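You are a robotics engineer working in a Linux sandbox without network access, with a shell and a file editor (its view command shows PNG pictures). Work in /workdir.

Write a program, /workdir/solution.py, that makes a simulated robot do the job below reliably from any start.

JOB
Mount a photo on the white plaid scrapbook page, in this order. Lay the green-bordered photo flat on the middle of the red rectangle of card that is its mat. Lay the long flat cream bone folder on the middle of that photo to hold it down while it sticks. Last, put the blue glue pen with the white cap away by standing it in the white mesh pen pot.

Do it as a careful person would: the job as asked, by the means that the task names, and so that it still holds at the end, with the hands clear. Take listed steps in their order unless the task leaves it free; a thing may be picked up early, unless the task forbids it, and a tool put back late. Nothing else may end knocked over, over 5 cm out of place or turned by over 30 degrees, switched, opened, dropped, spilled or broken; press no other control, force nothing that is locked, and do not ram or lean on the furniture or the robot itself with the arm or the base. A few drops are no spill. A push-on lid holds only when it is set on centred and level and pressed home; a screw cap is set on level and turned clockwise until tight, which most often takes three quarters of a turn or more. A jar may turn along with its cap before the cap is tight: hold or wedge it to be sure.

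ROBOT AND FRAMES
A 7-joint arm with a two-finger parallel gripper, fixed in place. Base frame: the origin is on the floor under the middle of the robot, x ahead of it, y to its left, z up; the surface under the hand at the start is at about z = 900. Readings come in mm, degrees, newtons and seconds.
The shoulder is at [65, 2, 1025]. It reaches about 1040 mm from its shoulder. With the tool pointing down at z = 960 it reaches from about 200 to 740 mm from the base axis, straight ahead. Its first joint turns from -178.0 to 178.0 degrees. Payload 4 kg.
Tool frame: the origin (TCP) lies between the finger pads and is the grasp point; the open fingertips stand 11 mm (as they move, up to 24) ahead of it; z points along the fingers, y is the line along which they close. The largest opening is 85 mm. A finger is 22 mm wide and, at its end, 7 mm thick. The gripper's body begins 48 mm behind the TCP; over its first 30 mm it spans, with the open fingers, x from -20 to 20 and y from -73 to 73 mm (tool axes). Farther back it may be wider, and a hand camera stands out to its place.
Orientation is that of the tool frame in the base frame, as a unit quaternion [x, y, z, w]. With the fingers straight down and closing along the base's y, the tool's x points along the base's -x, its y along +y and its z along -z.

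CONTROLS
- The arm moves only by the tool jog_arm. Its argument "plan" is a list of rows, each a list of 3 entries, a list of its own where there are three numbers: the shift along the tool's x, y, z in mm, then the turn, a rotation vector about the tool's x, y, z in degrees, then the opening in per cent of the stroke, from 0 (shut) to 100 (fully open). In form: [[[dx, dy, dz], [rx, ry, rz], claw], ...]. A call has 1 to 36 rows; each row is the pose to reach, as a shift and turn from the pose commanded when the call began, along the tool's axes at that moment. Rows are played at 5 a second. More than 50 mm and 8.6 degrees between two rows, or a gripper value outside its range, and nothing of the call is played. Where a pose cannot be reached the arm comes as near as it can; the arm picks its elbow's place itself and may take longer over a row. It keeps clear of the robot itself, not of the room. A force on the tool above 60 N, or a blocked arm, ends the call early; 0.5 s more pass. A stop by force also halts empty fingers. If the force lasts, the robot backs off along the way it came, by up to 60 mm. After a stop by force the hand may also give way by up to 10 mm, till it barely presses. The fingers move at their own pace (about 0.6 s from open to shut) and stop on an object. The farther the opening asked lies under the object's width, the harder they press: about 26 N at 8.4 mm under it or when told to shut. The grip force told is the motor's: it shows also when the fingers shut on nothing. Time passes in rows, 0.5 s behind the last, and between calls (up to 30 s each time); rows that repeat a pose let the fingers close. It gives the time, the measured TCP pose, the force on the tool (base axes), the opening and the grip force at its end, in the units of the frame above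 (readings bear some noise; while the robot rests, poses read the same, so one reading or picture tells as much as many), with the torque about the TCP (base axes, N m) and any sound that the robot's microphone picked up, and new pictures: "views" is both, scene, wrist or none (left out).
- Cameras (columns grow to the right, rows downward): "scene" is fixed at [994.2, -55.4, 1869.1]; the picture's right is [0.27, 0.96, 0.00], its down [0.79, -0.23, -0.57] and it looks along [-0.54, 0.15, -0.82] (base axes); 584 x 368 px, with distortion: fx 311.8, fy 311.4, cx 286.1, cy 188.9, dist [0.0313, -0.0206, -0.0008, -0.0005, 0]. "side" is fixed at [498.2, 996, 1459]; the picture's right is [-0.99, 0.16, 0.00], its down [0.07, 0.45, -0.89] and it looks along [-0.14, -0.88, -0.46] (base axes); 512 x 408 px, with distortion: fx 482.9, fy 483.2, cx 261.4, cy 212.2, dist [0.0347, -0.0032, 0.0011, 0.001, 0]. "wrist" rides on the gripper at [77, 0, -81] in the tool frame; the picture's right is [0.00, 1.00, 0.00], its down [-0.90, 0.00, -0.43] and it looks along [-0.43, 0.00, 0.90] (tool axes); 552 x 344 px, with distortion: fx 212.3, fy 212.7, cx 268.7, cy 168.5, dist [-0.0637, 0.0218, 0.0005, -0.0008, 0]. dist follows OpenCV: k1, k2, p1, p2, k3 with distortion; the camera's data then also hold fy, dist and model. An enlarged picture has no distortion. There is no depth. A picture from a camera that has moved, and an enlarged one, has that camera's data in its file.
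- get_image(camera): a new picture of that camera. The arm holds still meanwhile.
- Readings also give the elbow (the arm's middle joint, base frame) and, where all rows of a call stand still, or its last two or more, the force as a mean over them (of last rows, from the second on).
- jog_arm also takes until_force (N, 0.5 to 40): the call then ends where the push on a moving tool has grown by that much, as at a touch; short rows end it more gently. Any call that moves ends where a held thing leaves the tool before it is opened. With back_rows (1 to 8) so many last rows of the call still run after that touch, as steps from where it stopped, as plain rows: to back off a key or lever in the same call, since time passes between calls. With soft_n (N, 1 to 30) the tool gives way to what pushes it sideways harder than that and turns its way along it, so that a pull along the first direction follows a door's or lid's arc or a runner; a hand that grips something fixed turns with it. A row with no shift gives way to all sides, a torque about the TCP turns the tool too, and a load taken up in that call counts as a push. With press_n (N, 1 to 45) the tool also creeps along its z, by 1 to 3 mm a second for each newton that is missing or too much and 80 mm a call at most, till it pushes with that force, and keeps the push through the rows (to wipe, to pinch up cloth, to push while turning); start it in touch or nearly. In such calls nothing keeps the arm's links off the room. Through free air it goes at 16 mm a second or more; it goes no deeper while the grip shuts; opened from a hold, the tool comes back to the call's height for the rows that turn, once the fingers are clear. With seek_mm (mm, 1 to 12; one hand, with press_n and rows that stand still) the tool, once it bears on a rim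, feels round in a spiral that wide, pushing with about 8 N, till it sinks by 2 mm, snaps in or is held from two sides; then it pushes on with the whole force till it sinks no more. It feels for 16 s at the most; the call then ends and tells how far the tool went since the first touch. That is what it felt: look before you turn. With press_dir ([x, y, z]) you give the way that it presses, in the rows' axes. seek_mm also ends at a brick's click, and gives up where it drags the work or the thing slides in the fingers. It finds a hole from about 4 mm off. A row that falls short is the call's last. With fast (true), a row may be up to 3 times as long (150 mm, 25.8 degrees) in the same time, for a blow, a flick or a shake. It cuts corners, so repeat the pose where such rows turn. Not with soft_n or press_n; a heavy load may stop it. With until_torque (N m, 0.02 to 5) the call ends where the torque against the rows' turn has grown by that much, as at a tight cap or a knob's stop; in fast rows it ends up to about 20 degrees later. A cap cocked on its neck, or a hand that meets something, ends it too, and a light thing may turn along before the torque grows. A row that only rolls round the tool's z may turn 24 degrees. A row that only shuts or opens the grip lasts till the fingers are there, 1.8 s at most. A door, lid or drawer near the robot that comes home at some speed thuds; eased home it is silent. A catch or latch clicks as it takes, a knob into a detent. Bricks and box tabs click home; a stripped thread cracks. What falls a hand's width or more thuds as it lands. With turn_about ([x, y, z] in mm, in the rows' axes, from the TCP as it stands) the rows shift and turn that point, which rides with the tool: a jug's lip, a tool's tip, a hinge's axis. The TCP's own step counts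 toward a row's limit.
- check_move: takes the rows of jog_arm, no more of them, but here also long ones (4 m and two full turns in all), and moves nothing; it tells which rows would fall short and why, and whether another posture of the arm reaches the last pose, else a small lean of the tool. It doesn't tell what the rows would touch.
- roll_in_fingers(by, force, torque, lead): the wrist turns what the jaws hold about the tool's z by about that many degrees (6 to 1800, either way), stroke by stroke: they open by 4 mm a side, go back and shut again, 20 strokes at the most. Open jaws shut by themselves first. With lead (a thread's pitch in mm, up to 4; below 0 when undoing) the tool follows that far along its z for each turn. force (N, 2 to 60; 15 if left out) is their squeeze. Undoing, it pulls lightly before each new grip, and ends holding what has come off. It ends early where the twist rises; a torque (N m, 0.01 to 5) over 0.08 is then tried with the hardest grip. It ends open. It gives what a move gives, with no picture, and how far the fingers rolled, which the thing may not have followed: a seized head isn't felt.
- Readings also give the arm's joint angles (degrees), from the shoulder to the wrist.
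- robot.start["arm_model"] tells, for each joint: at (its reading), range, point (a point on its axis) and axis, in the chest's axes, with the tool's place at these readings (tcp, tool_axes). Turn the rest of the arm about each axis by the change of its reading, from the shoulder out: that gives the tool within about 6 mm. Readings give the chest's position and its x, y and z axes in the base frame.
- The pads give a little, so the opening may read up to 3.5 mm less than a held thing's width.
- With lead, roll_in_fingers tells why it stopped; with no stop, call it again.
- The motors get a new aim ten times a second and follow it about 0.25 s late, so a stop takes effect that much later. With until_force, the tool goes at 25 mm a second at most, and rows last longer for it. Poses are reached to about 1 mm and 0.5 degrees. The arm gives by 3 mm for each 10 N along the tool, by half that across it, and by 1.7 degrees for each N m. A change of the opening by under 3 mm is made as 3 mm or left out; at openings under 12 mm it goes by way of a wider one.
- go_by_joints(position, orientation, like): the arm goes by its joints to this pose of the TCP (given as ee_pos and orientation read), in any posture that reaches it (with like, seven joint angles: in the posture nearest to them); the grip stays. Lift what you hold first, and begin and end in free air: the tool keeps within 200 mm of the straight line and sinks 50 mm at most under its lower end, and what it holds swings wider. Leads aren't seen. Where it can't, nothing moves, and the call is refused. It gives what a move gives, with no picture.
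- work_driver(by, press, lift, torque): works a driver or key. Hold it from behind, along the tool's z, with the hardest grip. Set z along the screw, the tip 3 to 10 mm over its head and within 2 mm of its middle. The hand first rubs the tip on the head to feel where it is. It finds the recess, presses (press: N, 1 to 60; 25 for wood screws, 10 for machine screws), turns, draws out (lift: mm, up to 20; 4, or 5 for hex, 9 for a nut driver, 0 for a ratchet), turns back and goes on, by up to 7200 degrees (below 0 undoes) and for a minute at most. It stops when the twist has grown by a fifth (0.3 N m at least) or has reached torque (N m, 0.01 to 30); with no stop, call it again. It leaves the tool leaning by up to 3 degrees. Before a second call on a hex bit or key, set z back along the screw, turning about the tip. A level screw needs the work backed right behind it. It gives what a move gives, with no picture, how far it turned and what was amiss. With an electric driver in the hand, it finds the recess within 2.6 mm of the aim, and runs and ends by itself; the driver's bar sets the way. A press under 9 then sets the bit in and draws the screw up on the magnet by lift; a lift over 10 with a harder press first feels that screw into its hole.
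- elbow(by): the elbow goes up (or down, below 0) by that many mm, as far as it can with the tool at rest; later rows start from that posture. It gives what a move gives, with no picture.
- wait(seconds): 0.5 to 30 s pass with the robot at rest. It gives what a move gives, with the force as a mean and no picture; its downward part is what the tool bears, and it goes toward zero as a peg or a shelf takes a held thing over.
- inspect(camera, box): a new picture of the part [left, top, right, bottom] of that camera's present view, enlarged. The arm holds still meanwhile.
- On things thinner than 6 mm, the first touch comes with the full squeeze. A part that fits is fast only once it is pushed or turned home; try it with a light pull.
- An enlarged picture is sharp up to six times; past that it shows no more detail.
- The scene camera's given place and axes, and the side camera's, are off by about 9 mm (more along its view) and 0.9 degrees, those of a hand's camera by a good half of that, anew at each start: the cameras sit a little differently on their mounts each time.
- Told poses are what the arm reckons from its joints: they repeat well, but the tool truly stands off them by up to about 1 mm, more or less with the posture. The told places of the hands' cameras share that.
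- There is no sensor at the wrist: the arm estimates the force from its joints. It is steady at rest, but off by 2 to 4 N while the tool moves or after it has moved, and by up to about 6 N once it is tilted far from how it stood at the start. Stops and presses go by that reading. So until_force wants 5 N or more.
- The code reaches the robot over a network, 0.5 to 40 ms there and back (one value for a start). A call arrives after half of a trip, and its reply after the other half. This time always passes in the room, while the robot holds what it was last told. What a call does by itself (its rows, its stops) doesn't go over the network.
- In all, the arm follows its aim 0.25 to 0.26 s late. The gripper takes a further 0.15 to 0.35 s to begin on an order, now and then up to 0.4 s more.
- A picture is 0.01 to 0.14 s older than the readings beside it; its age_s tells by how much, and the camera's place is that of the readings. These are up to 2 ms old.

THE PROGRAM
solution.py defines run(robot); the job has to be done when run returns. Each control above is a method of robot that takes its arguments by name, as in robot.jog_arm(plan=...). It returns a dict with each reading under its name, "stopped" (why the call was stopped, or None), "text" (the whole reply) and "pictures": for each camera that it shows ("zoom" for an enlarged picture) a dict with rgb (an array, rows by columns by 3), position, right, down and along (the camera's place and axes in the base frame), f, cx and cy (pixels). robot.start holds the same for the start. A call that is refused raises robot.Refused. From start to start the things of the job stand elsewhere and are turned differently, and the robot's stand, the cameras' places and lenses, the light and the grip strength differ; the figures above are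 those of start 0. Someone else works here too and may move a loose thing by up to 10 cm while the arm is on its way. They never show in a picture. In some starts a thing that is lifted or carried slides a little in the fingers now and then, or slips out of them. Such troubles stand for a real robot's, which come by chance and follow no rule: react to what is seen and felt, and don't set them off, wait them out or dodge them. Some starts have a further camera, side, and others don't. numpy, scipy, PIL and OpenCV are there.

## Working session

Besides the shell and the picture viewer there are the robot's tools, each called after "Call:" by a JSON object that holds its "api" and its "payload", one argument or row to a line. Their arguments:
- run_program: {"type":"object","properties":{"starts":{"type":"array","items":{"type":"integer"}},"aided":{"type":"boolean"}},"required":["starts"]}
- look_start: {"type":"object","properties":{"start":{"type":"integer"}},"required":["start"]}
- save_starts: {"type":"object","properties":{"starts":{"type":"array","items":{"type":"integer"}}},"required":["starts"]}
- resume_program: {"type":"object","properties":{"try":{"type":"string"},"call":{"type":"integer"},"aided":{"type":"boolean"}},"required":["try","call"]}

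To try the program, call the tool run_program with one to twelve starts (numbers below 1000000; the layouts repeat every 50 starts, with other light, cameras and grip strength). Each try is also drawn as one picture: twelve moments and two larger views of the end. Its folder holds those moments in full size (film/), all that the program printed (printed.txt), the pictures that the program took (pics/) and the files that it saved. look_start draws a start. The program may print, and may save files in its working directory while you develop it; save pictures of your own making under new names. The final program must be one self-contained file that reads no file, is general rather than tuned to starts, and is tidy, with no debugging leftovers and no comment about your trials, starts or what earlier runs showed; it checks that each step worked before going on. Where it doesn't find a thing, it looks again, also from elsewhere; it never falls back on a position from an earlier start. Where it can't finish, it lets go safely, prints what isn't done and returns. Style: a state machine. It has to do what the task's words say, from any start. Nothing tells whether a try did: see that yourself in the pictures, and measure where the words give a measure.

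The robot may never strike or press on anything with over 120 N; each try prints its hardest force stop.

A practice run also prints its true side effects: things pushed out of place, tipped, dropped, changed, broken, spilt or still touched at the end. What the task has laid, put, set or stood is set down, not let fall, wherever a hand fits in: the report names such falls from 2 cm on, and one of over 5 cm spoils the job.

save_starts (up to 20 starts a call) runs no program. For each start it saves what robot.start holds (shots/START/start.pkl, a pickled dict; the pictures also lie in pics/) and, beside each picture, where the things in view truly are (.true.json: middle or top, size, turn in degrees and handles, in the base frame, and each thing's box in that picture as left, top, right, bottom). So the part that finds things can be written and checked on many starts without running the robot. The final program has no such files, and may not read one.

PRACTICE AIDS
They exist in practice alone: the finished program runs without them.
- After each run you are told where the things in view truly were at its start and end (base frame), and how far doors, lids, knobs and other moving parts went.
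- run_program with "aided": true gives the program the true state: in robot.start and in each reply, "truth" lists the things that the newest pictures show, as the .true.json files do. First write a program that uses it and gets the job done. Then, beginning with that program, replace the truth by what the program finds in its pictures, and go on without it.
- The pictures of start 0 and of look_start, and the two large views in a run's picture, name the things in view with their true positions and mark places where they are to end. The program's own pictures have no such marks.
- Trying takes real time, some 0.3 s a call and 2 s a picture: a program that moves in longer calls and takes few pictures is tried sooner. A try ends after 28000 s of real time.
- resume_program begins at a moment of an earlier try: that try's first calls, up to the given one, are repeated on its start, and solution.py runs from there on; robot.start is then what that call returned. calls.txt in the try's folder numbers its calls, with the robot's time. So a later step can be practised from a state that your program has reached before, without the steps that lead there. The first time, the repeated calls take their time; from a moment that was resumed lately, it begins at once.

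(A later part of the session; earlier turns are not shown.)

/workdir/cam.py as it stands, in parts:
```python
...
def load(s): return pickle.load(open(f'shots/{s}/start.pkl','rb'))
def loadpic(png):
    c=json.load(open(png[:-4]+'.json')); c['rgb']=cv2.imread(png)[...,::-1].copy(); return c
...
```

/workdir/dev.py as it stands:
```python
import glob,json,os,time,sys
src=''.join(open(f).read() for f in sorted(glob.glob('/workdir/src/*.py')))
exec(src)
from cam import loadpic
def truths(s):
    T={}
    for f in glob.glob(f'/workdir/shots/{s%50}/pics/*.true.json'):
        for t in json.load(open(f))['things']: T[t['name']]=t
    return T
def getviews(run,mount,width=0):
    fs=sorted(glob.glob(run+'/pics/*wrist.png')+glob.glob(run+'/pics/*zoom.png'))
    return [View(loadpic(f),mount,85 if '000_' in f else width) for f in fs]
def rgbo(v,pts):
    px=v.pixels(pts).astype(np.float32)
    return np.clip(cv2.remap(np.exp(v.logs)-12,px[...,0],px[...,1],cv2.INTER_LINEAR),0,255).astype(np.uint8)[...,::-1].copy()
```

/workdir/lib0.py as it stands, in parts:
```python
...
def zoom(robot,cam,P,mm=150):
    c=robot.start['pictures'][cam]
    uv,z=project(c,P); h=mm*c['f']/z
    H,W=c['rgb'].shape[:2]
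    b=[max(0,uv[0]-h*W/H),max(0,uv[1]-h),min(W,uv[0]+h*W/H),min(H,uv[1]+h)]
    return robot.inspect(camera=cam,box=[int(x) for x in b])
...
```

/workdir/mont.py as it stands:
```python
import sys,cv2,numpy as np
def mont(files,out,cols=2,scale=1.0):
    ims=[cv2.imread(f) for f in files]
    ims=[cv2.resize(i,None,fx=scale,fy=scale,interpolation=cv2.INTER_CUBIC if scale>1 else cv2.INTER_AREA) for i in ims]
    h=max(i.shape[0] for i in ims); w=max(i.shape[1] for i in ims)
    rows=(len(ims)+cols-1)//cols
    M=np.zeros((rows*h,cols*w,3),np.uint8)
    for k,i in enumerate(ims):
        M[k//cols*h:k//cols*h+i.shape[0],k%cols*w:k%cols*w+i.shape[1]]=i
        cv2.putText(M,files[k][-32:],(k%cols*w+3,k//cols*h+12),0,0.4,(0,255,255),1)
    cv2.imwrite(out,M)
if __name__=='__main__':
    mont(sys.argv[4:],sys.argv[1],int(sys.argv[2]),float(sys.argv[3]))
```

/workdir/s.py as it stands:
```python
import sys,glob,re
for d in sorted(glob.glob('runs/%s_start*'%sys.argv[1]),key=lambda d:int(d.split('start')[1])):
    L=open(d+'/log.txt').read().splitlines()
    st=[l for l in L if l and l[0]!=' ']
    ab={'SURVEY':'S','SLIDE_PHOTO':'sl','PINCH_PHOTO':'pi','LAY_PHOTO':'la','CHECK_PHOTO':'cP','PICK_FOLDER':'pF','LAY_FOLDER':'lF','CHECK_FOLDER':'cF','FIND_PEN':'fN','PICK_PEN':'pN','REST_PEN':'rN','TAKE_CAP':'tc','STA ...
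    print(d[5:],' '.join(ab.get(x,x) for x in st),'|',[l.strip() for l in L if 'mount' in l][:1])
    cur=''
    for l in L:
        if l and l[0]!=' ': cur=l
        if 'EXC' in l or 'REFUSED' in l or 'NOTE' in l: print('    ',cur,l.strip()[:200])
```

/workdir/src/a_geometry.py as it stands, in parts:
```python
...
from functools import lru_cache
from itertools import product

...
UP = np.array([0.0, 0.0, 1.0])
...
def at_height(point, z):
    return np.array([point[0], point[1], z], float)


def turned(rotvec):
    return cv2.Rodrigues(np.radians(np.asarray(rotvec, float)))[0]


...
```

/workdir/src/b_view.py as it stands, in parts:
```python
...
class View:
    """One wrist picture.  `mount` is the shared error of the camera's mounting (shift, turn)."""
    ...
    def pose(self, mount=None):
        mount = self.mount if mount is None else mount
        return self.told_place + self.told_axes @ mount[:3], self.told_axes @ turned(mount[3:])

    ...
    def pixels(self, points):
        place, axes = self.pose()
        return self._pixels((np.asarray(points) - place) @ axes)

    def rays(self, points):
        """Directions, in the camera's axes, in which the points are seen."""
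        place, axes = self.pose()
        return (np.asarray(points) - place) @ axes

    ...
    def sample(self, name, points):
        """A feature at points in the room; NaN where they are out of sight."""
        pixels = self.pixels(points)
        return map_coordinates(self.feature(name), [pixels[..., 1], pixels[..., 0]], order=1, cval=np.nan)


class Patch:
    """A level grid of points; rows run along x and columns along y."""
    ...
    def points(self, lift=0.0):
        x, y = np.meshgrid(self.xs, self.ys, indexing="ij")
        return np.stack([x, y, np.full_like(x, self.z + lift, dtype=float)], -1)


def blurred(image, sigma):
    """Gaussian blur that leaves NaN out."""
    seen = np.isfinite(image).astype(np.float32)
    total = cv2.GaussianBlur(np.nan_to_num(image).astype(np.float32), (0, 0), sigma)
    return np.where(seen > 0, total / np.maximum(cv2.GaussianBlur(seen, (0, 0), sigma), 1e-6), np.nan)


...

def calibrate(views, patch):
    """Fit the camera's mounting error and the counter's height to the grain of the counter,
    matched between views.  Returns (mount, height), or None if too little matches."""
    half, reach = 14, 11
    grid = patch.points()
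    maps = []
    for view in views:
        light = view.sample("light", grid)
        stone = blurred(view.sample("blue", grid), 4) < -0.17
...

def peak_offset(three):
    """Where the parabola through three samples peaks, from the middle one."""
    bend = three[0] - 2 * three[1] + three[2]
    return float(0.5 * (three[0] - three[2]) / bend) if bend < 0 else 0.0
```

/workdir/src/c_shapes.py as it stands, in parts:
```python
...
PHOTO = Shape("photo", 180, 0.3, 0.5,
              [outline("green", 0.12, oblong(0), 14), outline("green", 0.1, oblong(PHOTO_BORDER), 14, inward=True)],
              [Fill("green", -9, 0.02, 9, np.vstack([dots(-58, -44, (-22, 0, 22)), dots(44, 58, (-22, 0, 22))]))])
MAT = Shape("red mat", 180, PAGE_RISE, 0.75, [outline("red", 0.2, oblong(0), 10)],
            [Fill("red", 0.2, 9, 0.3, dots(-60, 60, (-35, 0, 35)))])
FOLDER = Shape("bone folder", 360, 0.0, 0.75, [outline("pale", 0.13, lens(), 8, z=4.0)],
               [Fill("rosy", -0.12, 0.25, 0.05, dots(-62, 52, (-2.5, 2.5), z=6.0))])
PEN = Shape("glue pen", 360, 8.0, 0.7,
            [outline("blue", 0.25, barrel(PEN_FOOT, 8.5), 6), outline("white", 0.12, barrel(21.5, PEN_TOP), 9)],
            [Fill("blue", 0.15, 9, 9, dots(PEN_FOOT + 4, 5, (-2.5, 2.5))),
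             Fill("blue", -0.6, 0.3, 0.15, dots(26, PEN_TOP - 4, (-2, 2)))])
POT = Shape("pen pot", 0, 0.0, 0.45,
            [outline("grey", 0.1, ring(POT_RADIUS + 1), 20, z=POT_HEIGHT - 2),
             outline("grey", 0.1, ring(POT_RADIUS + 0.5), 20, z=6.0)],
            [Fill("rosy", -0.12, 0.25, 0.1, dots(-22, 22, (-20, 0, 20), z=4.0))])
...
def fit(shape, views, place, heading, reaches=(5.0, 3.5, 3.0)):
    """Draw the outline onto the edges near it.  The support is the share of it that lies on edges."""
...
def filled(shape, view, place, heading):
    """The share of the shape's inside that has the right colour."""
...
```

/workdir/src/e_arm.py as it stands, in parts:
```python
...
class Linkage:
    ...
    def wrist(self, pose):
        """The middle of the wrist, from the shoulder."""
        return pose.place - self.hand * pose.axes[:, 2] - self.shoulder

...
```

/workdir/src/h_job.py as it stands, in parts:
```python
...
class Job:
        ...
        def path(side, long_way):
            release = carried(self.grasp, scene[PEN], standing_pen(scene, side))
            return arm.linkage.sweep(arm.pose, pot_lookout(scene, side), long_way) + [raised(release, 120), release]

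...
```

```bash
cd /workdir; python s.py 010; echo; grep -n -A14 "^LAY_PHOTO" runs/010_start1/log.txt | cut -c1-150;  grep -A12 "^LAY_PHOTO" runs/010_start4/log.txt | cut -c1-150; echo; grep -A22 "^REST_PEN" runs/010_start4/log.txt | cut -c1-150; echo; grep -B8 -A3 "moved pen pot" runs/010_start12/log.txt | cut -c1-150; echo;  grep -A32 -m1 "^PICK_FOLDER" runs/010_start15/log.txt | cut -c1-150
```

```text
010_start1 S sl pi la cP pF lF cF fN pN rN fN tc sN cN | ['mount [-1.64, -0.56, 8.2, -0.11, 0.06, 0.27] z 901.5 edge 162']
010_start2 S sl pi la cP pF lF cF fN pN rN fN tc sN cN | ['mount [0.51, 1.59, -1.58, 0.19, 0.41, 0.08] z 898.7 edge 212']
010_start4 S sl pi la cP pF pF lF cF fN pN rN fN fN fN fN fN fN fN | ['mount [-4.15, 0.58, -9.35, -0.15, 0.46, -0.14] z 896.9 edge 161']
     FIND_PEN #98 go_by_joints REFUSED it found no way there; nothing moved
     FIND_PEN EXC Refused('it found no way there; nothing moved')
     FIND_PEN #99 go_by_joints REFUSED it found no way there; nothing moved
     FIND_PEN EXC Refused('it found no way there; nothing moved')
     FIND_PEN #100 go_by_joints REFUSED it found no way there; nothing moved
     FIND_PEN EXC Refused('it found no way there; nothing moved')
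     FIND_PEN #101 go_by_joints REFUSED it found no way there; nothing moved
     FIND_PEN EXC Refused('it found no way there; nothing moved')
     FIND_PEN #102 go_by_joints REFUSED it found no way there; nothing moved
     FIND_PEN EXC Refused('it found no way there; nothing moved')
     FIND_PEN #103 go_by_joints REFUSED it found no way there; nothing moved
     FIND_PEN EXC Refused('it found no way there; nothing moved')
     FIND_PEN #104 go_by_joints REFUSED it found no way there; nothing moved
     FIND_PEN EXC Refused('it found no way there; nothing moved')
010_start10 S sl pi la cP pF lF cF fN pN rN fN tc sN cN | ['mount [2.65, 1.77, -15.21, -0.03, -0.06, -0.09] z 901.0 edge 209']
010_start12 S sl pi la cP pF lF cF fN pN rN fN tc sN cN | ['mount [-0.78, -3.77, -1.21, -0.24, 0.3, -0.22] z 898.5 edge 212']
010_start15 S sl pi la cP pF pF pF lF cF fN pN rN fN tc sN cN | ['mount [2.02, 0.94, 3.81, -0.27, -0.05, 0.42] z 899.0 edge 210']
     PICK_FOLDER EXC Setback("the bone folder isn't in the fingers")

46:LAY_PHOTO
47-     truth moved green matted photo [187.0, -53.0, 901.0] -> [195.0, -48.0, 989.0] None None
48-  #28 jog_a9 t75 [141.3, -90.1, 1021.4] F [1.6, -2.6, -0.3] w 1.4 q [12, -79, 74, 131, 5, 76, -10]  
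49-     truth moved green matted photo [195.0, -48.0, 989.0] -> [693.0, 99.0, 981.0] None None
50-  #29 jog_a24 t81 [638.8, 73.1, 1025.1] F [-0.8, -2.8, 0.6] w 1.4 q [123, -32, 113, 119, -9, -5, -44]  
51-  #30 get_image
52-     truth moved green matted photo [693.0, 99.0, 981.0] -> [681.0, 92.0, 910.0] None None
53-  #31 jog_a13 t84 [618.4, 62.0, 934.5] F [1.0, -1.8, 2.7] w 1.4 q [126, -45, 119, 128, -4, -22, -39]  
54-  #32 get_image
55-  #33 inspect
56-     truth moved green matted photo [681.0, 92.0, 910.0] -> [683.0, 92.0, 913.0] None None
57-  #34 jog_a2 t85 [618.4, 62.0, 934.5] F [1.1, -1.7, 2.6] w 12.2 q [126, -45, 119, 128, -4, -22, -39]  
58-     truth moved green matted photo [683.0, 92.0, 913.0] -> [682.0, 92.0, 904.0] None None
59-  #35 jog_a5 t87 [584.5, 44.9, 934.9] F [2.5, -1.7, 0.8] w 12.2 q [119, -45, 116, 134, 0, -23, -40]  
60-  #36 jog_a7 t89 [584.3, 45.2, 1091.4] F [0.3, -1.6, 1.1] w 12.2 q [97, -26, 91, 121, -8, 6, -48]  
LAY_PHOTO
     truth moved green matted photo [194.0, -74.0, 902.0] -> [203.0, -69.0, 983.0] None None
  #28 jog_a9 t67 [144.1, -102.9, 1015.5] F [2.4, -0.4, -0.2] w 1.2 q [4, -72, 80, 133, 3, 71, -1]  
     truth moved green matted photo [203.0, -69.0, 983.0] -> [695.0, -2.0, 980.0] None None
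  #29 jog_a24 t73 [641.4, -28.9, 1024.0] F [2.8, -1.0, -0.2] w 1.2 q [108, -40, 108, 114, -14, 4, -27]  
  #30 get_image
     truth moved green matted photo [695.0, -2.0, 980.0] -> [685.0, -6.0, 908.0] None None
  #31 jog_a14 t77 [622.5, -36.3, 930.0] F [0.3, -0.3, 0.8] w 1.2 q [109, -54, 112, 123, -8, -9, -21]  
  #32 get_image
  #33 inspect
     truth moved green matted photo [685.0, -6.0, 908.0] -> [687.0, -5.0, 911.0] None None
  #34 jog_a2 t78 [622.5, -36.4, 930.0] F [0.1, -0.3, 1.0] w 12.3 q [109, -54, 112, 123, -8, -9, -21]  
     truth moved green matted photo [687.0, -5.0, 911.0] -> [686.0, -5.0, 904.0] None None

REST_PEN
     truth moved glue pen [682.0, -297.0, 909.0] -> [400.0, -152.0, 921.0] 0.0 89
  #93 jog_a26 t204 [400.5, -155.8, 941.5] F [-0.1, 0.3, 1.6] w 13.7 q [-53, 23, -24, 102, -4, 63, 121]  
     truth moved glue pen [400.0, -152.0, 921.0] -> [400.0, -152.0, 907.0] -1.0 90
  #94 jog_a17 t207 [400.9, -155.6, 927.5] F [0.7, 0.0, 1.6] w 13.7 q [-52, 24, -24, 103, -3, 61, 121] stopped in row 13: the force on the tool changed
  #95 jog_a2 t208 [400.9, -155.5, 927.5] F [1.0, 0.3, 0.9] w 36.0 q [-52, 24, -24, 103, -3, 61, 121]  
  #96 jog_a7 t210 [401.0, -171.2, 1087.2] F [0.4, 0.6, -2.3] w 36.0 q [-54, 17, -24, 82, -6, 89, 120]  
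FIND_PEN
  #97 jog_a2 t212 [401.1, -171.4, 1086.7] F [0.8, 0.5, -2.1] w 85.2 q [-54, 17, -24, 82, -6, 89, 120]  
  #98 go_by_joints REFUSED it found no way there; nothing moved
  EXC Refused('it found no way there; nothing moved')
FIND_PEN
  #99 go_by_joints REFUSED it found no way there; nothing moved
  EXC Refused('it found no way there; nothing moved')
FIND_PEN
  #100 go_by_joints REFUSED it found no way there; nothing moved
  EXC Refused('it found no way there; nothing moved')
FIND_PEN
  #101 go_by_joints REFUSED it found no way there; nothing moved
  EXC Refused('it found no way there; nothing moved')
FIND_PEN
  #102 go_by_joints REFUSED it found no way there; nothing moved
  EXC Refused('it found no way there; nothing moved')

  #39 get_image
     find photo 1 [736.3, 44.5, 901.9] 27.0 s0.56 err 1.3 0.5 0.2
PICK_FOLDER
  #40 go_by t104 [269.2, 261.8, 1088.5] F [1.5, 0.2, 0.5] w 85.2 q [32, -3, -7, 104, -13, 70, 55]  
  #41 get_image
     find bone folder 1 [267.7, 316.7, 898.5] 92.6 s0.98 err 0.7 0.7 0.6
     find pen pot 1 [357.0, 324.0, 898.5] -0.0 s0.44 err -1.0 -0.0 -0.0
  #42 jog_a2 t105 [269.6, 260.9, 1088.5] F [1.1, -0.5, -1.7] w 42.5 q [32, -3, -6, 104, -13, 71, 56]  
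     truth moved pen pot [358.0, 324.0, 949.0] -> [439.0, 351.0, 949.0] -48.0 0
  #43 jog_a3 t106 [269.2, 261.0, 995.1] F [2.2, 0.3, -0.3] w 42.5 q [32, 0, -7, 118, -14, 52, 60]  
     truth moved pen pot [439.0, 351.0, 949.0] -> [444.0, 353.0, 949.0] -48.0 0
  #44 get_image
     find bone folder 1 [268.0, 316.0, 898.5] 92.5 s1.00 err 1.0 0.0 0.5
     find pen pot 1 [422.7, 347.7, 898.5] 0.0 s0.34 err -21.3 -5.3 0.0

PICK_FOLDER
  #40 go_by t90 [384.8, 71.8, 1089.2] F [1.1, -0.3, 0.9] w 84.9 q [15, -7, 0, 107, 4, 65, -17]  
  #41 get_image
     find bone folder 1 [395.6, 71.2, 899.0] -180.0 s0.88 err -1.4 0.2 0.0
     find pen pot 1 [310.9, 250.0, 899.0] -0.0 s0.39 err -1.1 3.0 -0.0
  #42 jog_a2 t92 [385.2, 71.7, 1089.1] F [1.5, -0.7, 1.0] w 42.3 q [15, -7, 0, 107, 4, 65, -17]  
  #43 jog_a3 t93 [384.7, 71.9, 996.3] F [-0.5, -1.6, 1.7] w 42.3 q [15, -2, -1, 121, 6, 47, -20]  
  #44 get_image
     find bone folder 1 [396.5, 71.2, 899.0] 180.0 s0.90 err -0.5 0.2 -0.0
     find pen pot 1 [313.6, 243.5, 899.0] 0.0 s0.26 err 1.6 -3.5 -0.0
     truth moved bone folder [397.0, 71.0, 903.0] -> [369.0, 5.0, 903.0] -179.0 0
  #45 jog_a5 t95 [401.5, 70.9, 931.4] F [-1.2, -1.0, 2.2] w 42.3 q [14, 5, 0, 127, 7, 33, -20]  
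  #46 jog_a11 t97 [401.6, 71.1, 924.1] F [1.1, -2.6, 3.1] w 42.3 q [14, 6, 0, 128, 7, 31, -21] stopped in row 8: the force on the tool changed by as m
  #47 jog_a1 t98 [401.3, 71.0, 926.8] F [-0.5, -2.3, 3.0] w 42.3 q [14, 6, 0, 127, 7, 31, -20]  
  #48 jog_a2 t99 [401.4, 71.1, 927.1] F [-0.5, -2.3, 2.8] w 0.0 q [14, 6, 0, 127, 7, 31, -20]  
  EXC Setback("the bone folder isn't in the fingers")
  #49 jog_a2 t101 [401.4, 71.1, 927.1] F [-0.5, -2.3, 2.8] w 29.9 q [14, 6, 0, 127, 7, 31, -20]  
  #50 jog_a7 t103 [401.3, 71.2, 1088.6] F [-0.2, -1.5, 0.6] w 29.9 q [13, -5, 0, 105, 4, 65, -16]  
PICK_FOLDER
  #51 jog_a2 t105 [401.3, 71.3, 1089.0] F [0.7, -2.3, 0.9] w 85.1 q [13, -5, 0, 105, 4, 65, -16]  
  #52 go_by t106 [385.7, 71.5, 1088.7] F [1.7, -2.5, 2.0] w 85.1 q [14, -7, -1, 107, 4, 65, -17]  
  #53 get_image
     find bone folder 1 [367.4, 5.2, 899.0] -178.7 s0.75 err -1.6 0.2 0.3
     find pen pot 1 [310.7, 250.7, 899.0] 0.0 s0.47 err -1.3 3.7 -0.0
PICK_FOLDER
  #54 go_by t108 [356.6, 5.1, 1089.3] F [0.0, -0.5, 2.7] w 85.1 q [1, -13, 0, 111, 0, 66, 0]  
  #55 get_image
     find bone folder 1 [367.5, 5.8, 899.0] -178.6 s1.00 err -1.5 0.8 0.4
     find pen pot 1 [308.1, 249.0, 899.0] 0.0 s0.62 err -3.9 2.0 0.0
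  #56 jog_a2 t109 [356.6, 5.1, 1089.3] F [0.2, 0.4, 2.2] w 42.1 q [1, -13, 0, 111, 0, 66, 0]  
  #57 jog_a3 t110 [356.3, 4.9, 996.2] F [1.7, -0.1, 1.2] w 42.1 q [1, -8, 0, 126, 0, 47, 1]  
  #58 get_image
     find bone folder 1 [367.6, 5.6, 899.0] -179.0 s0.98 err -1.4 0.6 -0.0
```

```bash
cd /workdir; ls runs/010_start1/pics | head -8; cat runs/010_start1/pics/030_wrist.json; echo; r=runs/010_start1/pics; python mont.py v/a.png 3 0.9 $r/019_wrist.png $r/024_wrist.png $r/030_wrist.png $r/032_wrist.png $r/033_zoom.png $r/039_wrist.png $r/092_wrist.png $r/094_wrist.png $r/100_wrist.png; python -c "
import cv2;print(cv2.imread('$r/033_zoom.png').shape)"
```

```text
000_scene.json
000_scene.png
000_side.json
000_side.png
000_wrist.json
000_wrist.png
003_wrist.json
003_wrist.png
cat: runs/010_start1/pics/030_wrist.json: No such file or directory
[ WARN:0@0.033] global loadsave.cpp:275 findDecoder imread_('runs/010_start1/pics/030_wrist.png'): can't open/read file: check file path/integrity
[ WARN:0@0.033] global loadsave.cpp:275 findDecoder imread_('runs/010_start1/pics/032_wrist.png'): can't open/read file: check file path/integrity
[ WARN:0@0.033] global loadsave.cpp:275 findDecoder imread_('runs/010_start1/pics/033_zoom.png'): can't open/read file: check file path/integrity
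[ WARN:0@0.033] global loadsave.cpp:275 findDecoder imread_('runs/010_start1/pics/039_wrist.png'): can't open/read file: check file path/integrity
[ WARN:0@0.033] global loadsave.cpp:275 findDecoder imread_('runs/010_start1/pics/092_wrist.png'): can't open/read file: check file path/integrity
[ WARN:0@0.033] global loadsave.cpp:275 findDecoder imread_('runs/010_start1/pics/094_wrist.png'): can't open/read file: check file path/integrity
[ WARN:0@0.033] global loadsave.cpp:275 findDecoder imread_('runs/010_start1/pics/100_wrist.png'): can't open/read file: check file path/integrity
Traceback (most recent call last):
  File "/workdir/mont.py", line 13, in <module>
    mont(sys.argv[4:],sys.argv[1],int(sys.argv[2]),float(sys.argv[3]))
    ~~~~^^^^^^^^^^^^^^^^^^^^^^^^^^^^^^^^^^^^^^^^^^^^^^^^^^^^^^^^^^^^^^
  File "/workdir/mont.py", line 4, in mont
    ims=[cv2.resize(i,None,fx=scale,fy=scale,interpolation=cv2.INTER_CUBIC if scale>1 else cv2.INTER_AREA) for i in ims]
         ~~~~~~~~~~^^^^^^^^^^^^^^^^^^^^^^^^^^^^^^^^^^^^^^^^^^^^^^^^^^^^^^^^^^^^^^^^^^^^^^^^^^^^^^^^^^^^^^^
cv2.error: OpenCV(4.12.0) /io/opencv/modules/imgproc/src/resize.cpp:4208: error: (-215:Assertion failed) !ssize.empty() in function 'resize'

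[ WARN:0@0.011] global loadsave.cpp:275 findDecoder imread_('runs/010_start1/pics/033_zoom.png'): can't open/read file: check file path/integrity
Traceback (most recent call last):
  File "<string>", line 2, in <module>
    import cv2;print(cv2.imread('runs/010_start1/pics/033_zoom.png').shape)
                     ^^^^^^^^^^^^^^^^^^^^^^^^^^^^^^^^^^^^^^^^^^^^^^^^^^^^^
AttributeError: 'NoneType' object has no attribute 'shape'
```

View /workdir/v/a.png

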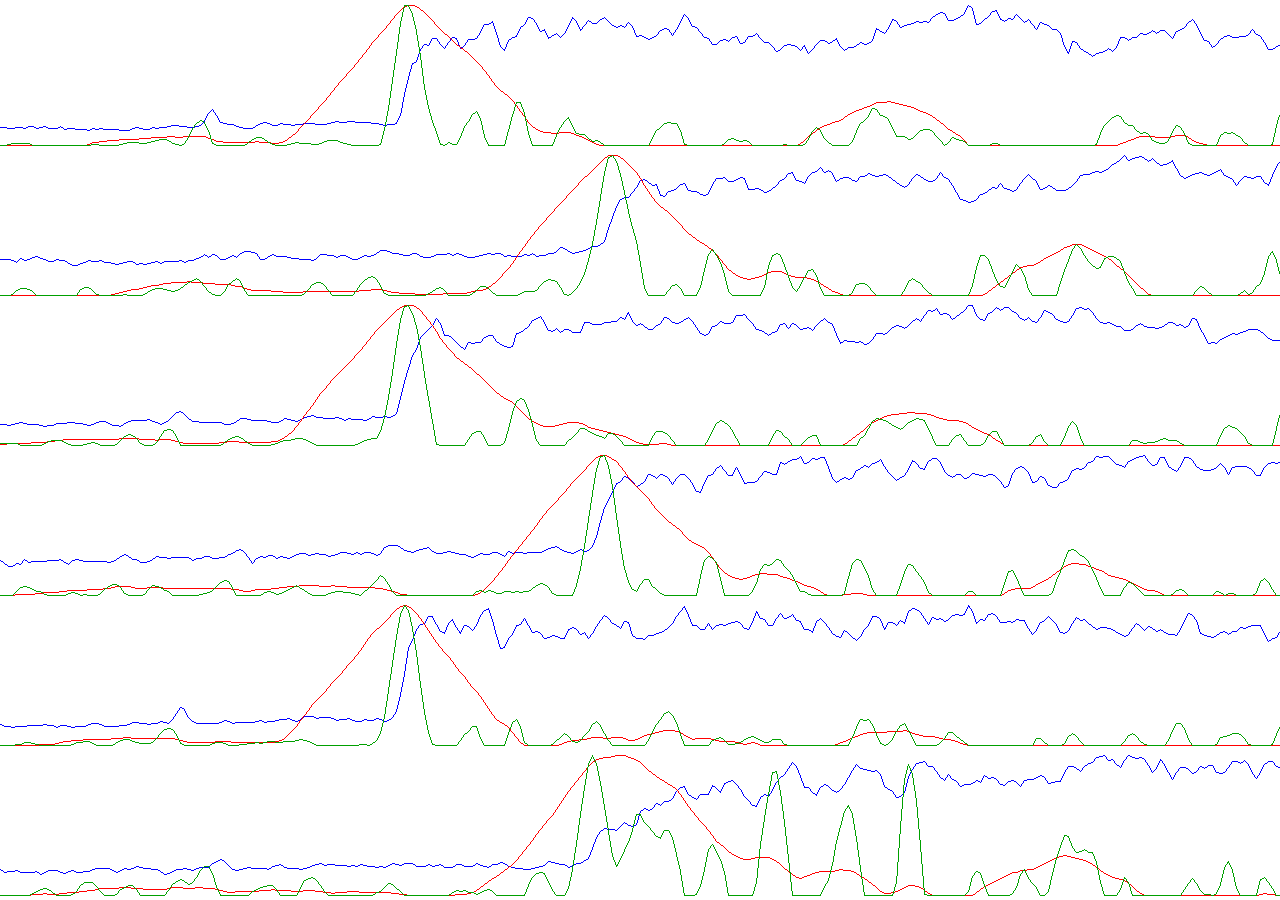

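```bash
cd /workdir; r=runs/010_start1/pics; ls $r/*.png | xargs -n1 basename | tr '\n' ' '; F=($(ls $r/*wrist.png $r/*zoom.png | sort)); echo ${#F[@]}; python mont.py v/a.png 3 0.9 ${F[9]} ${F[10]} ${F[11]} ${F[12]} ${F[13]} ${F[14]} ${F[-4]} ${F[-3]} ${F[-2]}; cat ${F[13]%.png}.json;  python -c "
import cv2;print(cv2.imread('${F[13]}').shape)"; head -5 runs/010_start1/calls.txt
```

```text
000_scene.png 000_side.png 000_wrist.png 003_wrist.png 005_wrist.png 008_wrist.png 010_wrist.png 013_wrist.png 016_wrist.png 018_wrist.png 019_wrist.png 024_wrist.png 031_wrist.png 040_wrist.png 042_wrist.png 043_zoom.png 051_wrist.png 054_wrist.png 057_wrist.png 071_wrist.png 072_wrist.png 074_wrist.png 077_wrist.png 079_wrist.png 081_wrist.png 084_wrist.png 087_wrist.png 101_wrist.png 103_wrist.png 107_wrist.png 115_wrist.png 117_wrist.png 124_wrist.png 126_wrist.png 32
{"position": [591.2, -36.5, 978.4], "right": [-0.4872, -0.244, -0.8385], "down": [-0.7244, 0.6491, 0.2319], "along": [0.4878, 0.7204, -0.493], "f": 350.9, "cx": 321.8, "cy": 174.2, "age_s": 0.085}(347, 552, 3)
1 10.9 s go_by_joints
2 11.0 s get_image
3 14.6 s go_by_joints
4 14.6 s get_image
5 16.7 s go_by_joints
```

View /workdir/v/a.png

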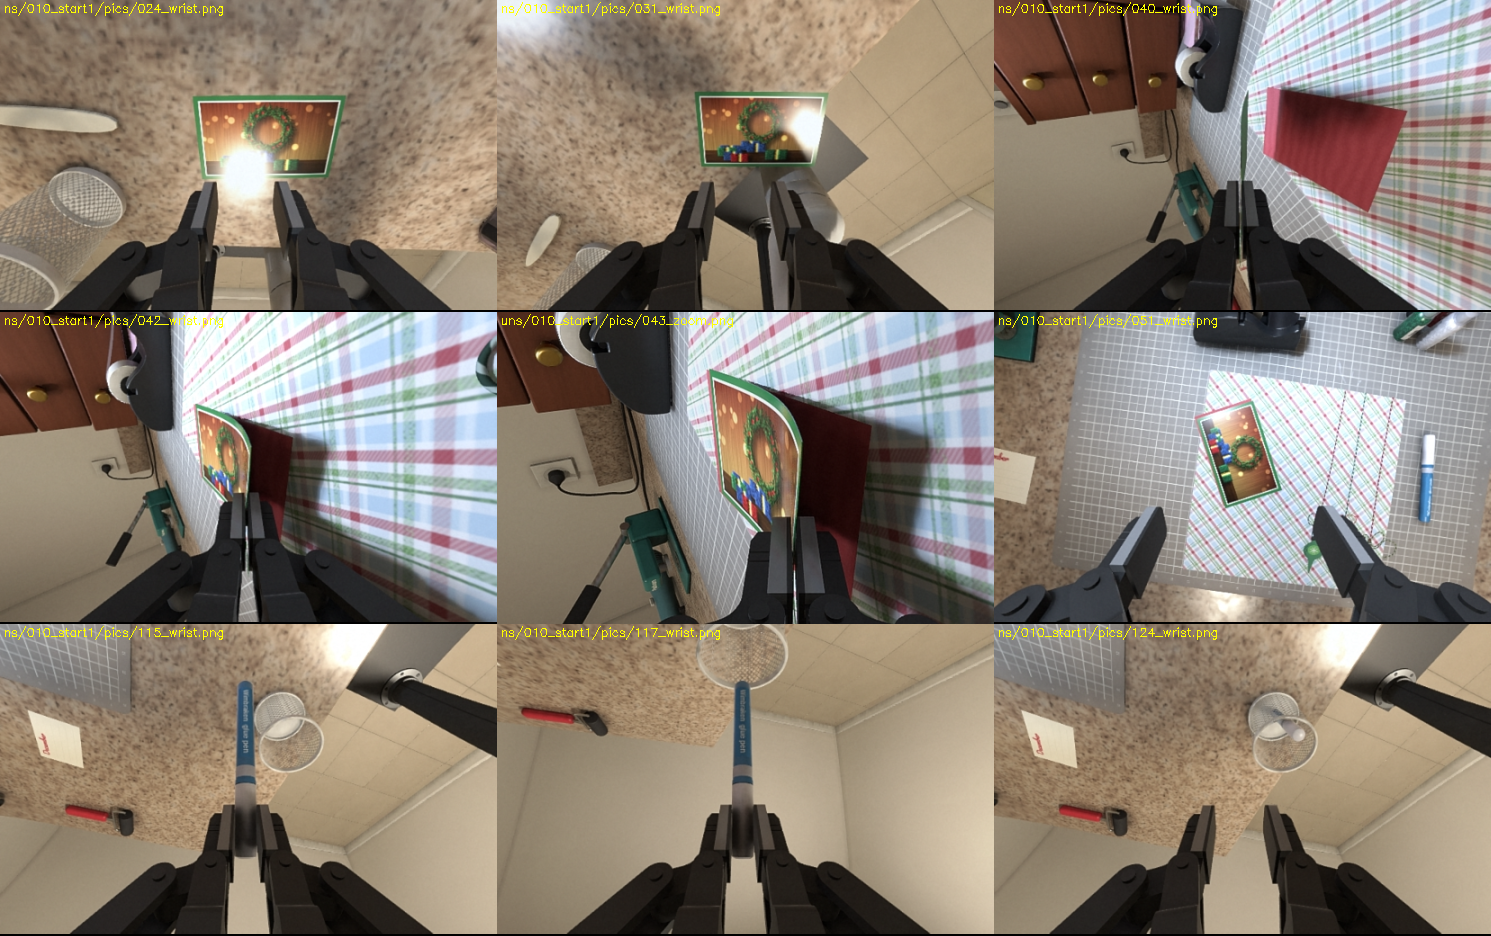

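```bash
cd /workdir; cat > ds.py <<'E'
from dev import *
import re
SH={s.name:s for s in (PHOTO,MAT,FOLDER,PEN,POT)}
def load_run(d,mount):
    fs=sorted(glob.glob(d+'/pics/*wrist.png')+glob.glob(d+'/pics/*zoom.png'))[1:]
    V=[];obs=[];w=85;st=''
    for l in open(d+'/log.txt'):
        if l[0]!=' ': st=l.strip()
        m=re.search(r' w ([\d.]+) q',l)
        if m: w=float(m[1])
        if re.match(r'  #\d+ (get_image|inspect)',l):
            v=View(loadpic(fs[len(V)]),mount,w); v.state=st; v.width=w; v.file=fs[len(V)]; V.append(v)
        m=re.match(r'     find (.*) (\d+) (\[.*\]) (\S+) s(\S+) err (\S+) (\S+) (\S+)',l)
        if m and m[2]=='1':
            p=np.array(eval(m[3])); p[:2]-=[float(m[6]),float(m[7])]
            obs.append((len(V)-1,m[1],p,float(m[4])-float(m[8])))
    return V,obs
E
cat > t4.py <<'E'
from ds import *
import dev
def matches(views,patch):
    got={}
    real=dev.least_squares
    def spy(f,g,**k):
        got['f']=f; return real(f,g,**k)
    dev.least_squares=spy; r=calibrate(views,patch); dev.least_squares=real
    cl=dict(zip(got['f'].__code__.co_freevars,[c.cell_contents for c in got['f'].__closure__]))
    return r,cl
for d in ['runs/009_start0']+sorted(glob.glob('runs/010_start*')):
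    m=np.zeros(6); V,obs=load_run(d,m); views=V[:5]
    r,cl=matches(views,Patch((150,-450),(620,650),900,1.5))
    first,second,ra,rb=cl['first'],cl['second'],cl['rays_first'],cl['rays_second']
    print(d,len(first))
    for mode in ('free','pin','pin+f'):
        def misfit(g):
            places,axes=map(np.array,zip(*(v.pose(g[:6]) for v in views)))
            z=g[6] if mode=='free' else 900; k=g[6]-900 if mode=='pin+f' else 0
            def oc(i,rays):
                way=np.einsum('nij,nj->ni',axes[i],rays*[1,1,1+k/100]); return places[i,:2]+way[:,:2]*((z-places[i,2])/way[:,2])[:,None]
            return np.r_[(oc(first,ra)-oc(second,rb)).ravel(),0.5*np.r_[g[:3]/5,g[3:6]/.6,(g[6]-900)/3]]
        g=np.r_[np.zeros(6),900]
        for loss in ('soft_l1','cauchy'): g=least_squares(misfit,g,loss=loss,f_scale=.6).x
        m[:]=g[:6]; z=g[6] if mode=='free' else 900
        f0=[v.focal.copy() for v in V]
        if mode=='pin+f':
            for v in V: v.focal=v.focal*(1+(g[6]-900)/100)
        E=[]
        for i,n,p,h in obs:
            if n in('pen pot','glue pen'): continue
            zz=z+(3.4 if p[0]>600 else 0)+(0.3 if n=='photo' else 0)
            f=fit(SH[n],[V[i]],at_height(p,zz),h)
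            if f.support>.5: E.append((f.place-p)[:2])
        for v,f in zip(V,f0): v.focal=f
        E=np.array(E); print('   ',mode.ljust(6),g.round(2),'res %.2f'%np.median(np.abs(misfit(g))),'rms %.2f max %.1f'%(np.sqrt((E**2).sum(1).mean()),np.linalg.norm(E,axis=1).max()),E.mean(0).round(1))
E
python t4.py 2>&1
```

```text
runs/009_start0 428
    free   [-1.7000e+00 -4.0500e+00 -5.0000e-01 -4.7000e-01  2.8000e-01 -1.4000e-01
  9.0054e+02] res 0.29 rms 1.04 max 1.7 [-0.5  0.1]
    pin    [-1.73e+00 -4.28e+00 -4.00e-02 -4.70e-01  2.80e-01 -1.40e-01  9.00e+02] res 0.29 rms 0.99 max 1.7 [-0.3  0.1]
    pin+f  [-1.7700e+00 -4.8100e+00 -1.8900e+00 -5.5000e-01  2.9000e-01 -1.4000e-01
  9.0052e+02] res 0.26 rms 0.90 max 1.5 [-0.1  0.1]
runs/010_start1 415
    free   [-1.6400e+00 -5.6000e-01  8.2000e+00 -1.1000e-01  6.0000e-02  2.7000e-01
  9.0145e+02] res 0.22 rms 1.22 max 2.0 [-0.4  0.8]
    pin    [-1.66e+00 -1.18e+00  9.45e+00 -1.00e-01  6.00e-02  2.70e-01  9.00e+02] res 0.23 rms 1.14 max 2.1 [-0.1  0.8]
    pin+f  [-1.7100e+00 -1.8800e+00  6.7900e+00 -2.2000e-01  7.0000e-02  2.7000e-01
  9.0075e+02] res 0.21 rms 1.09 max 2.1 [0.1 0.7]
runs/010_start10 290
    free   [ 2.6500e+00  1.7700e+00 -1.5210e+01 -3.0000e-02 -6.0000e-02 -9.0000e-02
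  9.0101e+02] res 0.22 rms 2.34 max 2.7 [-2.2  0.4]
    pin    [ 2.650e+00  1.340e+00 -1.435e+01 -3.000e-02 -6.000e-02 -1.000e-01
  9.000e+02] res 0.22 rms 2.11 max 2.6 [-2.   0.5]
    pin+f  [ 2.5900e+00  8.9000e-01 -1.5950e+01 -9.0000e-02 -5.0000e-02 -1.1000e-01
  9.0043e+02] res 0.23 rms 2.01 max 2.4 [-1.9  0.5]
runs/010_start12 424
    free   [-7.8000e-01 -3.7700e+00 -1.2100e+00 -2.4000e-01  3.0000e-01 -2.2000e-01
  8.9846e+02] res 0.21 rms 1.28 max 2.1 [ 0.7 -0.2]
    pin    [-7.70e-01 -3.12e+00 -2.51e+00 -2.50e-01  2.90e-01 -2.20e-01  9.00e+02] res 0.23 rms 1.02 max 1.5 [ 0.4 -0.3]
    pin+f  [-8.6000e-01 -3.6300e+00 -4.5500e+00 -3.2000e-01  3.1000e-01 -2.3000e-01
  9.0054e+02] res 0.20 rms 1.06 max 1.5 [ 0.5 -0.2]
runs/010_start15 648
    free   [ 2.02e+00  9.40e-01  3.81e+00 -2.70e-01 -5.00e-02  4.20e-01  8.99e+02] res 0.24 rms 1.60 max 2.3 [-1.3  0.7]
    pin    [ 2.04e+00  1.37e+00  2.99e+00 -2.70e-01 -6.00e-02  4.30e-01  9.00e+02] res 0.25 rms 1.85 max 2.5 [-1.6  0.6]
    pin+f  [ 2.060e+00  1.580e+00  3.720e+00 -2.400e-01 -6.000e-02  4.300e-01
  8.998e+02] res 0.25 rms 1.89 max 2.5 [-1.7  0.7]
runs/010_start2 147
    free   [ 5.1000e-01  1.5900e+00 -1.5800e+00  1.9000e-01  4.1000e-01  8.0000e-02
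  8.9874e+02] res 0.21 rms 1.39 max 2.8 [0.6 0.8]
    pin    [ 5.00e-01  2.10e+00 -2.67e+00  1.80e-01  4.10e-01  9.00e-02  9.00e+02] res 0.21 rms 1.26 max 2.5 [0.3 0.8]
    pin+f  [ 5.2000e-01  2.2900e+00 -1.9700e+00  2.1000e-01  4.1000e-01  9.0000e-02
  8.9981e+02] res 0.21 rms 1.30 max 2.6 [0.2 0.7]
runs/010_start4 329
    free   [-4.1500e+00  5.8000e-01 -9.3500e+00 -1.5000e-01  4.6000e-01 -1.4000e-01
  8.9693e+02] res 0.19 rms 1.95 max 3.5 [1.5 0.4]
    pin    [-4.050e+00  2.150e+00 -1.198e+01 -1.100e-01  4.400e-01 -1.300e-01
  9.000e+02] res 0.20 rms 1.27 max 2.3 [0.6 0.5]
    pin+f  [-3.9000e+00  2.7800e+00 -1.0190e+01 -2.0000e-02  4.2000e-01 -1.2000e-01
  8.9956e+02] res 0.19 rms 1.28 max 2.3 [0.5 0.6]
```

```bash
cd /workdir; grep -h -m1 -A0 "jog_a11.*stopped" runs/009*/log.txt runs/010*/log.txt | cut -c1-90
python - <<'E'
s=open('/workdir/src/b_view.py').read()
a=s.index('def calibrate'); b=s.index('def peak_offset')
s=s[:a]+'''def grain_matches(views, patch):
    """Spots of the counter's grain seen in two views: (view, other view, ray in each)."""
    half, reach = 14, 11
    wide = half + reach
    grid = patch.points()
    maps = []
    for view in views:
        light = view.sample("light", grid)
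        stone = blurred(view.sample("blue", grid), 4) < -0.17
        maps.append(np.where(stone, blurred(light, 0.8) - blurred(light, 6), np.nan).astype(np.float32))
    matches = []
    for (i, j), row, col in product(combinations(range(len(views)), 2), range(wide, len(patch.xs) - wide, 20),
                                    range(wide, len(patch.ys) - wide, 20)):
        small = maps[i][row - half:row + half + 1, col - half:col + half + 1]
        large = maps[j][row - wide:row + wide + 1, col - wide:col + wide + 1]
        if np.isnan(small).any() or np.isnan(large).any():
            continue
        score = cv2.matchTemplate(large, small, cv2.TM_CCOEFF_NORMED)
        r, c = np.unravel_index(score.argmax(), score.shape)
        if score[r, c] > 0.6 and min(r, c) > 0 and max(r, c) < 2 * reach:
            shift = np.array([r - reach + peak_offset(score[r - 1:r + 2, c]),
                              c - reach + peak_offset(score[r, c - 1:c + 2]), 0])
            matches.append((i, j, views[i].rays(grid[row, col]), views[j].rays(grid[row, col] + patch.step * shift)))
    return matches


def calibrate(views, z):
    """The camera's mounting error under which the views agree on the counter at that height, or None."""
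    matches = grain_matches(views, Patch((150, -450), (620, 650), z, 1.5))
    if len(matches) < 25:
        return None
    first, second, rays_first, rays_second = map(np.array, zip(*matches))

    def misfit(mount):
        places, axes = map(np.array, zip(*(view.pose(mount) for view in views)))

        def on_counter(index, rays):
            way = np.einsum("nij,nj->ni", axes[index], rays)
            return places[index, :2] + way[:, :2] * ((z - places[index, 2]) / way[:, 2])[:, None]

        gaps = on_counter(first, rays_first) - on_counter(second, rays_second)
        return np.r_[gaps.ravel(), mount[:3] / 10, mount[3:] / 1.2]

    mount = views[0].mount.copy()
    for loss in ("soft_l1", "cauchy"):
        mount = least_squares(misfit, mount, loss=loss, f_scale=0.6).x
    return mount if np.median(np.abs(misfit(mount))) < 1.0 else None


'''+s[b:]
open('/workdir/src/b_view.py','w').write(s)
s=open('/workdir/src/a_geometry.py').read().replace('import product','import combinations, product'); open('/workdir/src/a_geometry.py','w').write(s)
E
cat >> ds.py <<'E'
def runs(*tags):
    for tag in tags:
        for d in sorted(glob.glob(f'runs/{tag}_start*')):
            m=np.zeros(6); V,obs=load_run(d,m)
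            if os.path.exists(d+'/mount.npy'): m[:]=np.load(d+'/mount.npy')
            else: m[:]=calibrate(V[:5],900); np.save(d+'/mount.npy',m)
            yield d,V,obs
def overlay(v,shape,place,heading,half=None,out=220):
    im=np.clip(np.exp(v.logs)-12,0,255).astype(np.uint8)[...,::-1]
    pts=np.vstack([place+l.points@turned(heading*UP).T for l in shape.outlines]); px=v.pixels(pts)
    c=(px.min(0)+px.max(0))/2; h=(px.max(0)-px.min(0)).max()*0.65
    k=out/(2*h); M=np.array([[k,0,out/2-k*c[0]],[0,k,out/2-k*c[1]]])
    o=cv2.warpAffine(np.ascontiguousarray(im),M,(out,out),flags=cv2.INTER_CUBIC)
    for p in px*k+M[:,2]: cv2.circle(o,(int(round(p[0])),int(round(p[1]))),1,(255,0,255),-1)
    return o
def sheet(ims,cols=7,f='v/a.png'):
    ims=list(ims); ims+=[np.zeros_like(ims[0])]*(-len(ims)%cols)
    cv2.imwrite(f,np.vstack([np.hstack(ims[i:i+cols]) for i in range(0,len(ims),cols)]))
def label(o,t): cv2.putText(o,t,(2,12),0,0.42,(0,255,255),1); return o
def seen_share(v,shape,place,heading):
    pts=np.vstack([place+l.points@turned(heading*UP).T for l in shape.outlines]); return np.isfinite(v.sample('light',pts)).mean()
E
cat > t5.py <<'E'
from ds import *
ims=[]
for d,V,obs in runs('009','010'):
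    for i,n,p,h in obs:
        if n!='pen pot': continue
        p=at_height(p,900)
        if seen_share(V[i],POT,p,0)<0.7: continue
        f=fit(POT,[V[i]],p,0)
        ims.append((f.support,label(overlay(V[i],POT,p,0),'%s %d s%.2f f%.2f e%.1f'%(d[14:],i,f.support,filled(POT,V[i],p,0),np.linalg.norm(f.place-p)))))
ims.sort(key=lambda x:x[0]); print(len(ims)); sheet([i for _,i in ims[:28]])
E
python t5.py
```

```text
  #21 jog_a11 t57 [367.7, 105.3, 924.3] F [-0.8, -0.3, 0.8] w 35.0 q [16, 11, -2, 118, 0, 
--
  #21 jog_a11 t59 [318.2, 105.7, 924.4] F [1.3, 0.6, 1.1] w 34.6 q [20, 6, -1, 125, 0, 48,
--
  #21 jog_a11 t58 [366.5, 205.1, 924.1] F [-1.2, -0.6, 0.8] w 33.6 q [33, 16, 0, 111, 0, 5
--
  #21 jog_a11 t60 [369.1, 53.7, 924.3] F [-0.4, 2.0, 0.6] w 33.6 q [9, 10, 0, 120, 0, 49, 
--
  #21 jog_a11 t51 [366.7, 5.2, 924.2] F [-0.5, 0.1, 1.4] w 34.5 q [0, 9, -1, 121, 0, 49, 3
--
  #21 jog_a11 t56 [368.5, 5.9, 924.1] F [0.2, 0.4, 2.3] w 34.4 q [0, 9, -1, 121, 0, 48, 2]
--
  #21 jog_a11 t52 [318.9, 5.1, 924.7] F [0.4, -0.1, -0.4] w 34.5 q [0, 3, -1, 128, 0, 47, 
29
```

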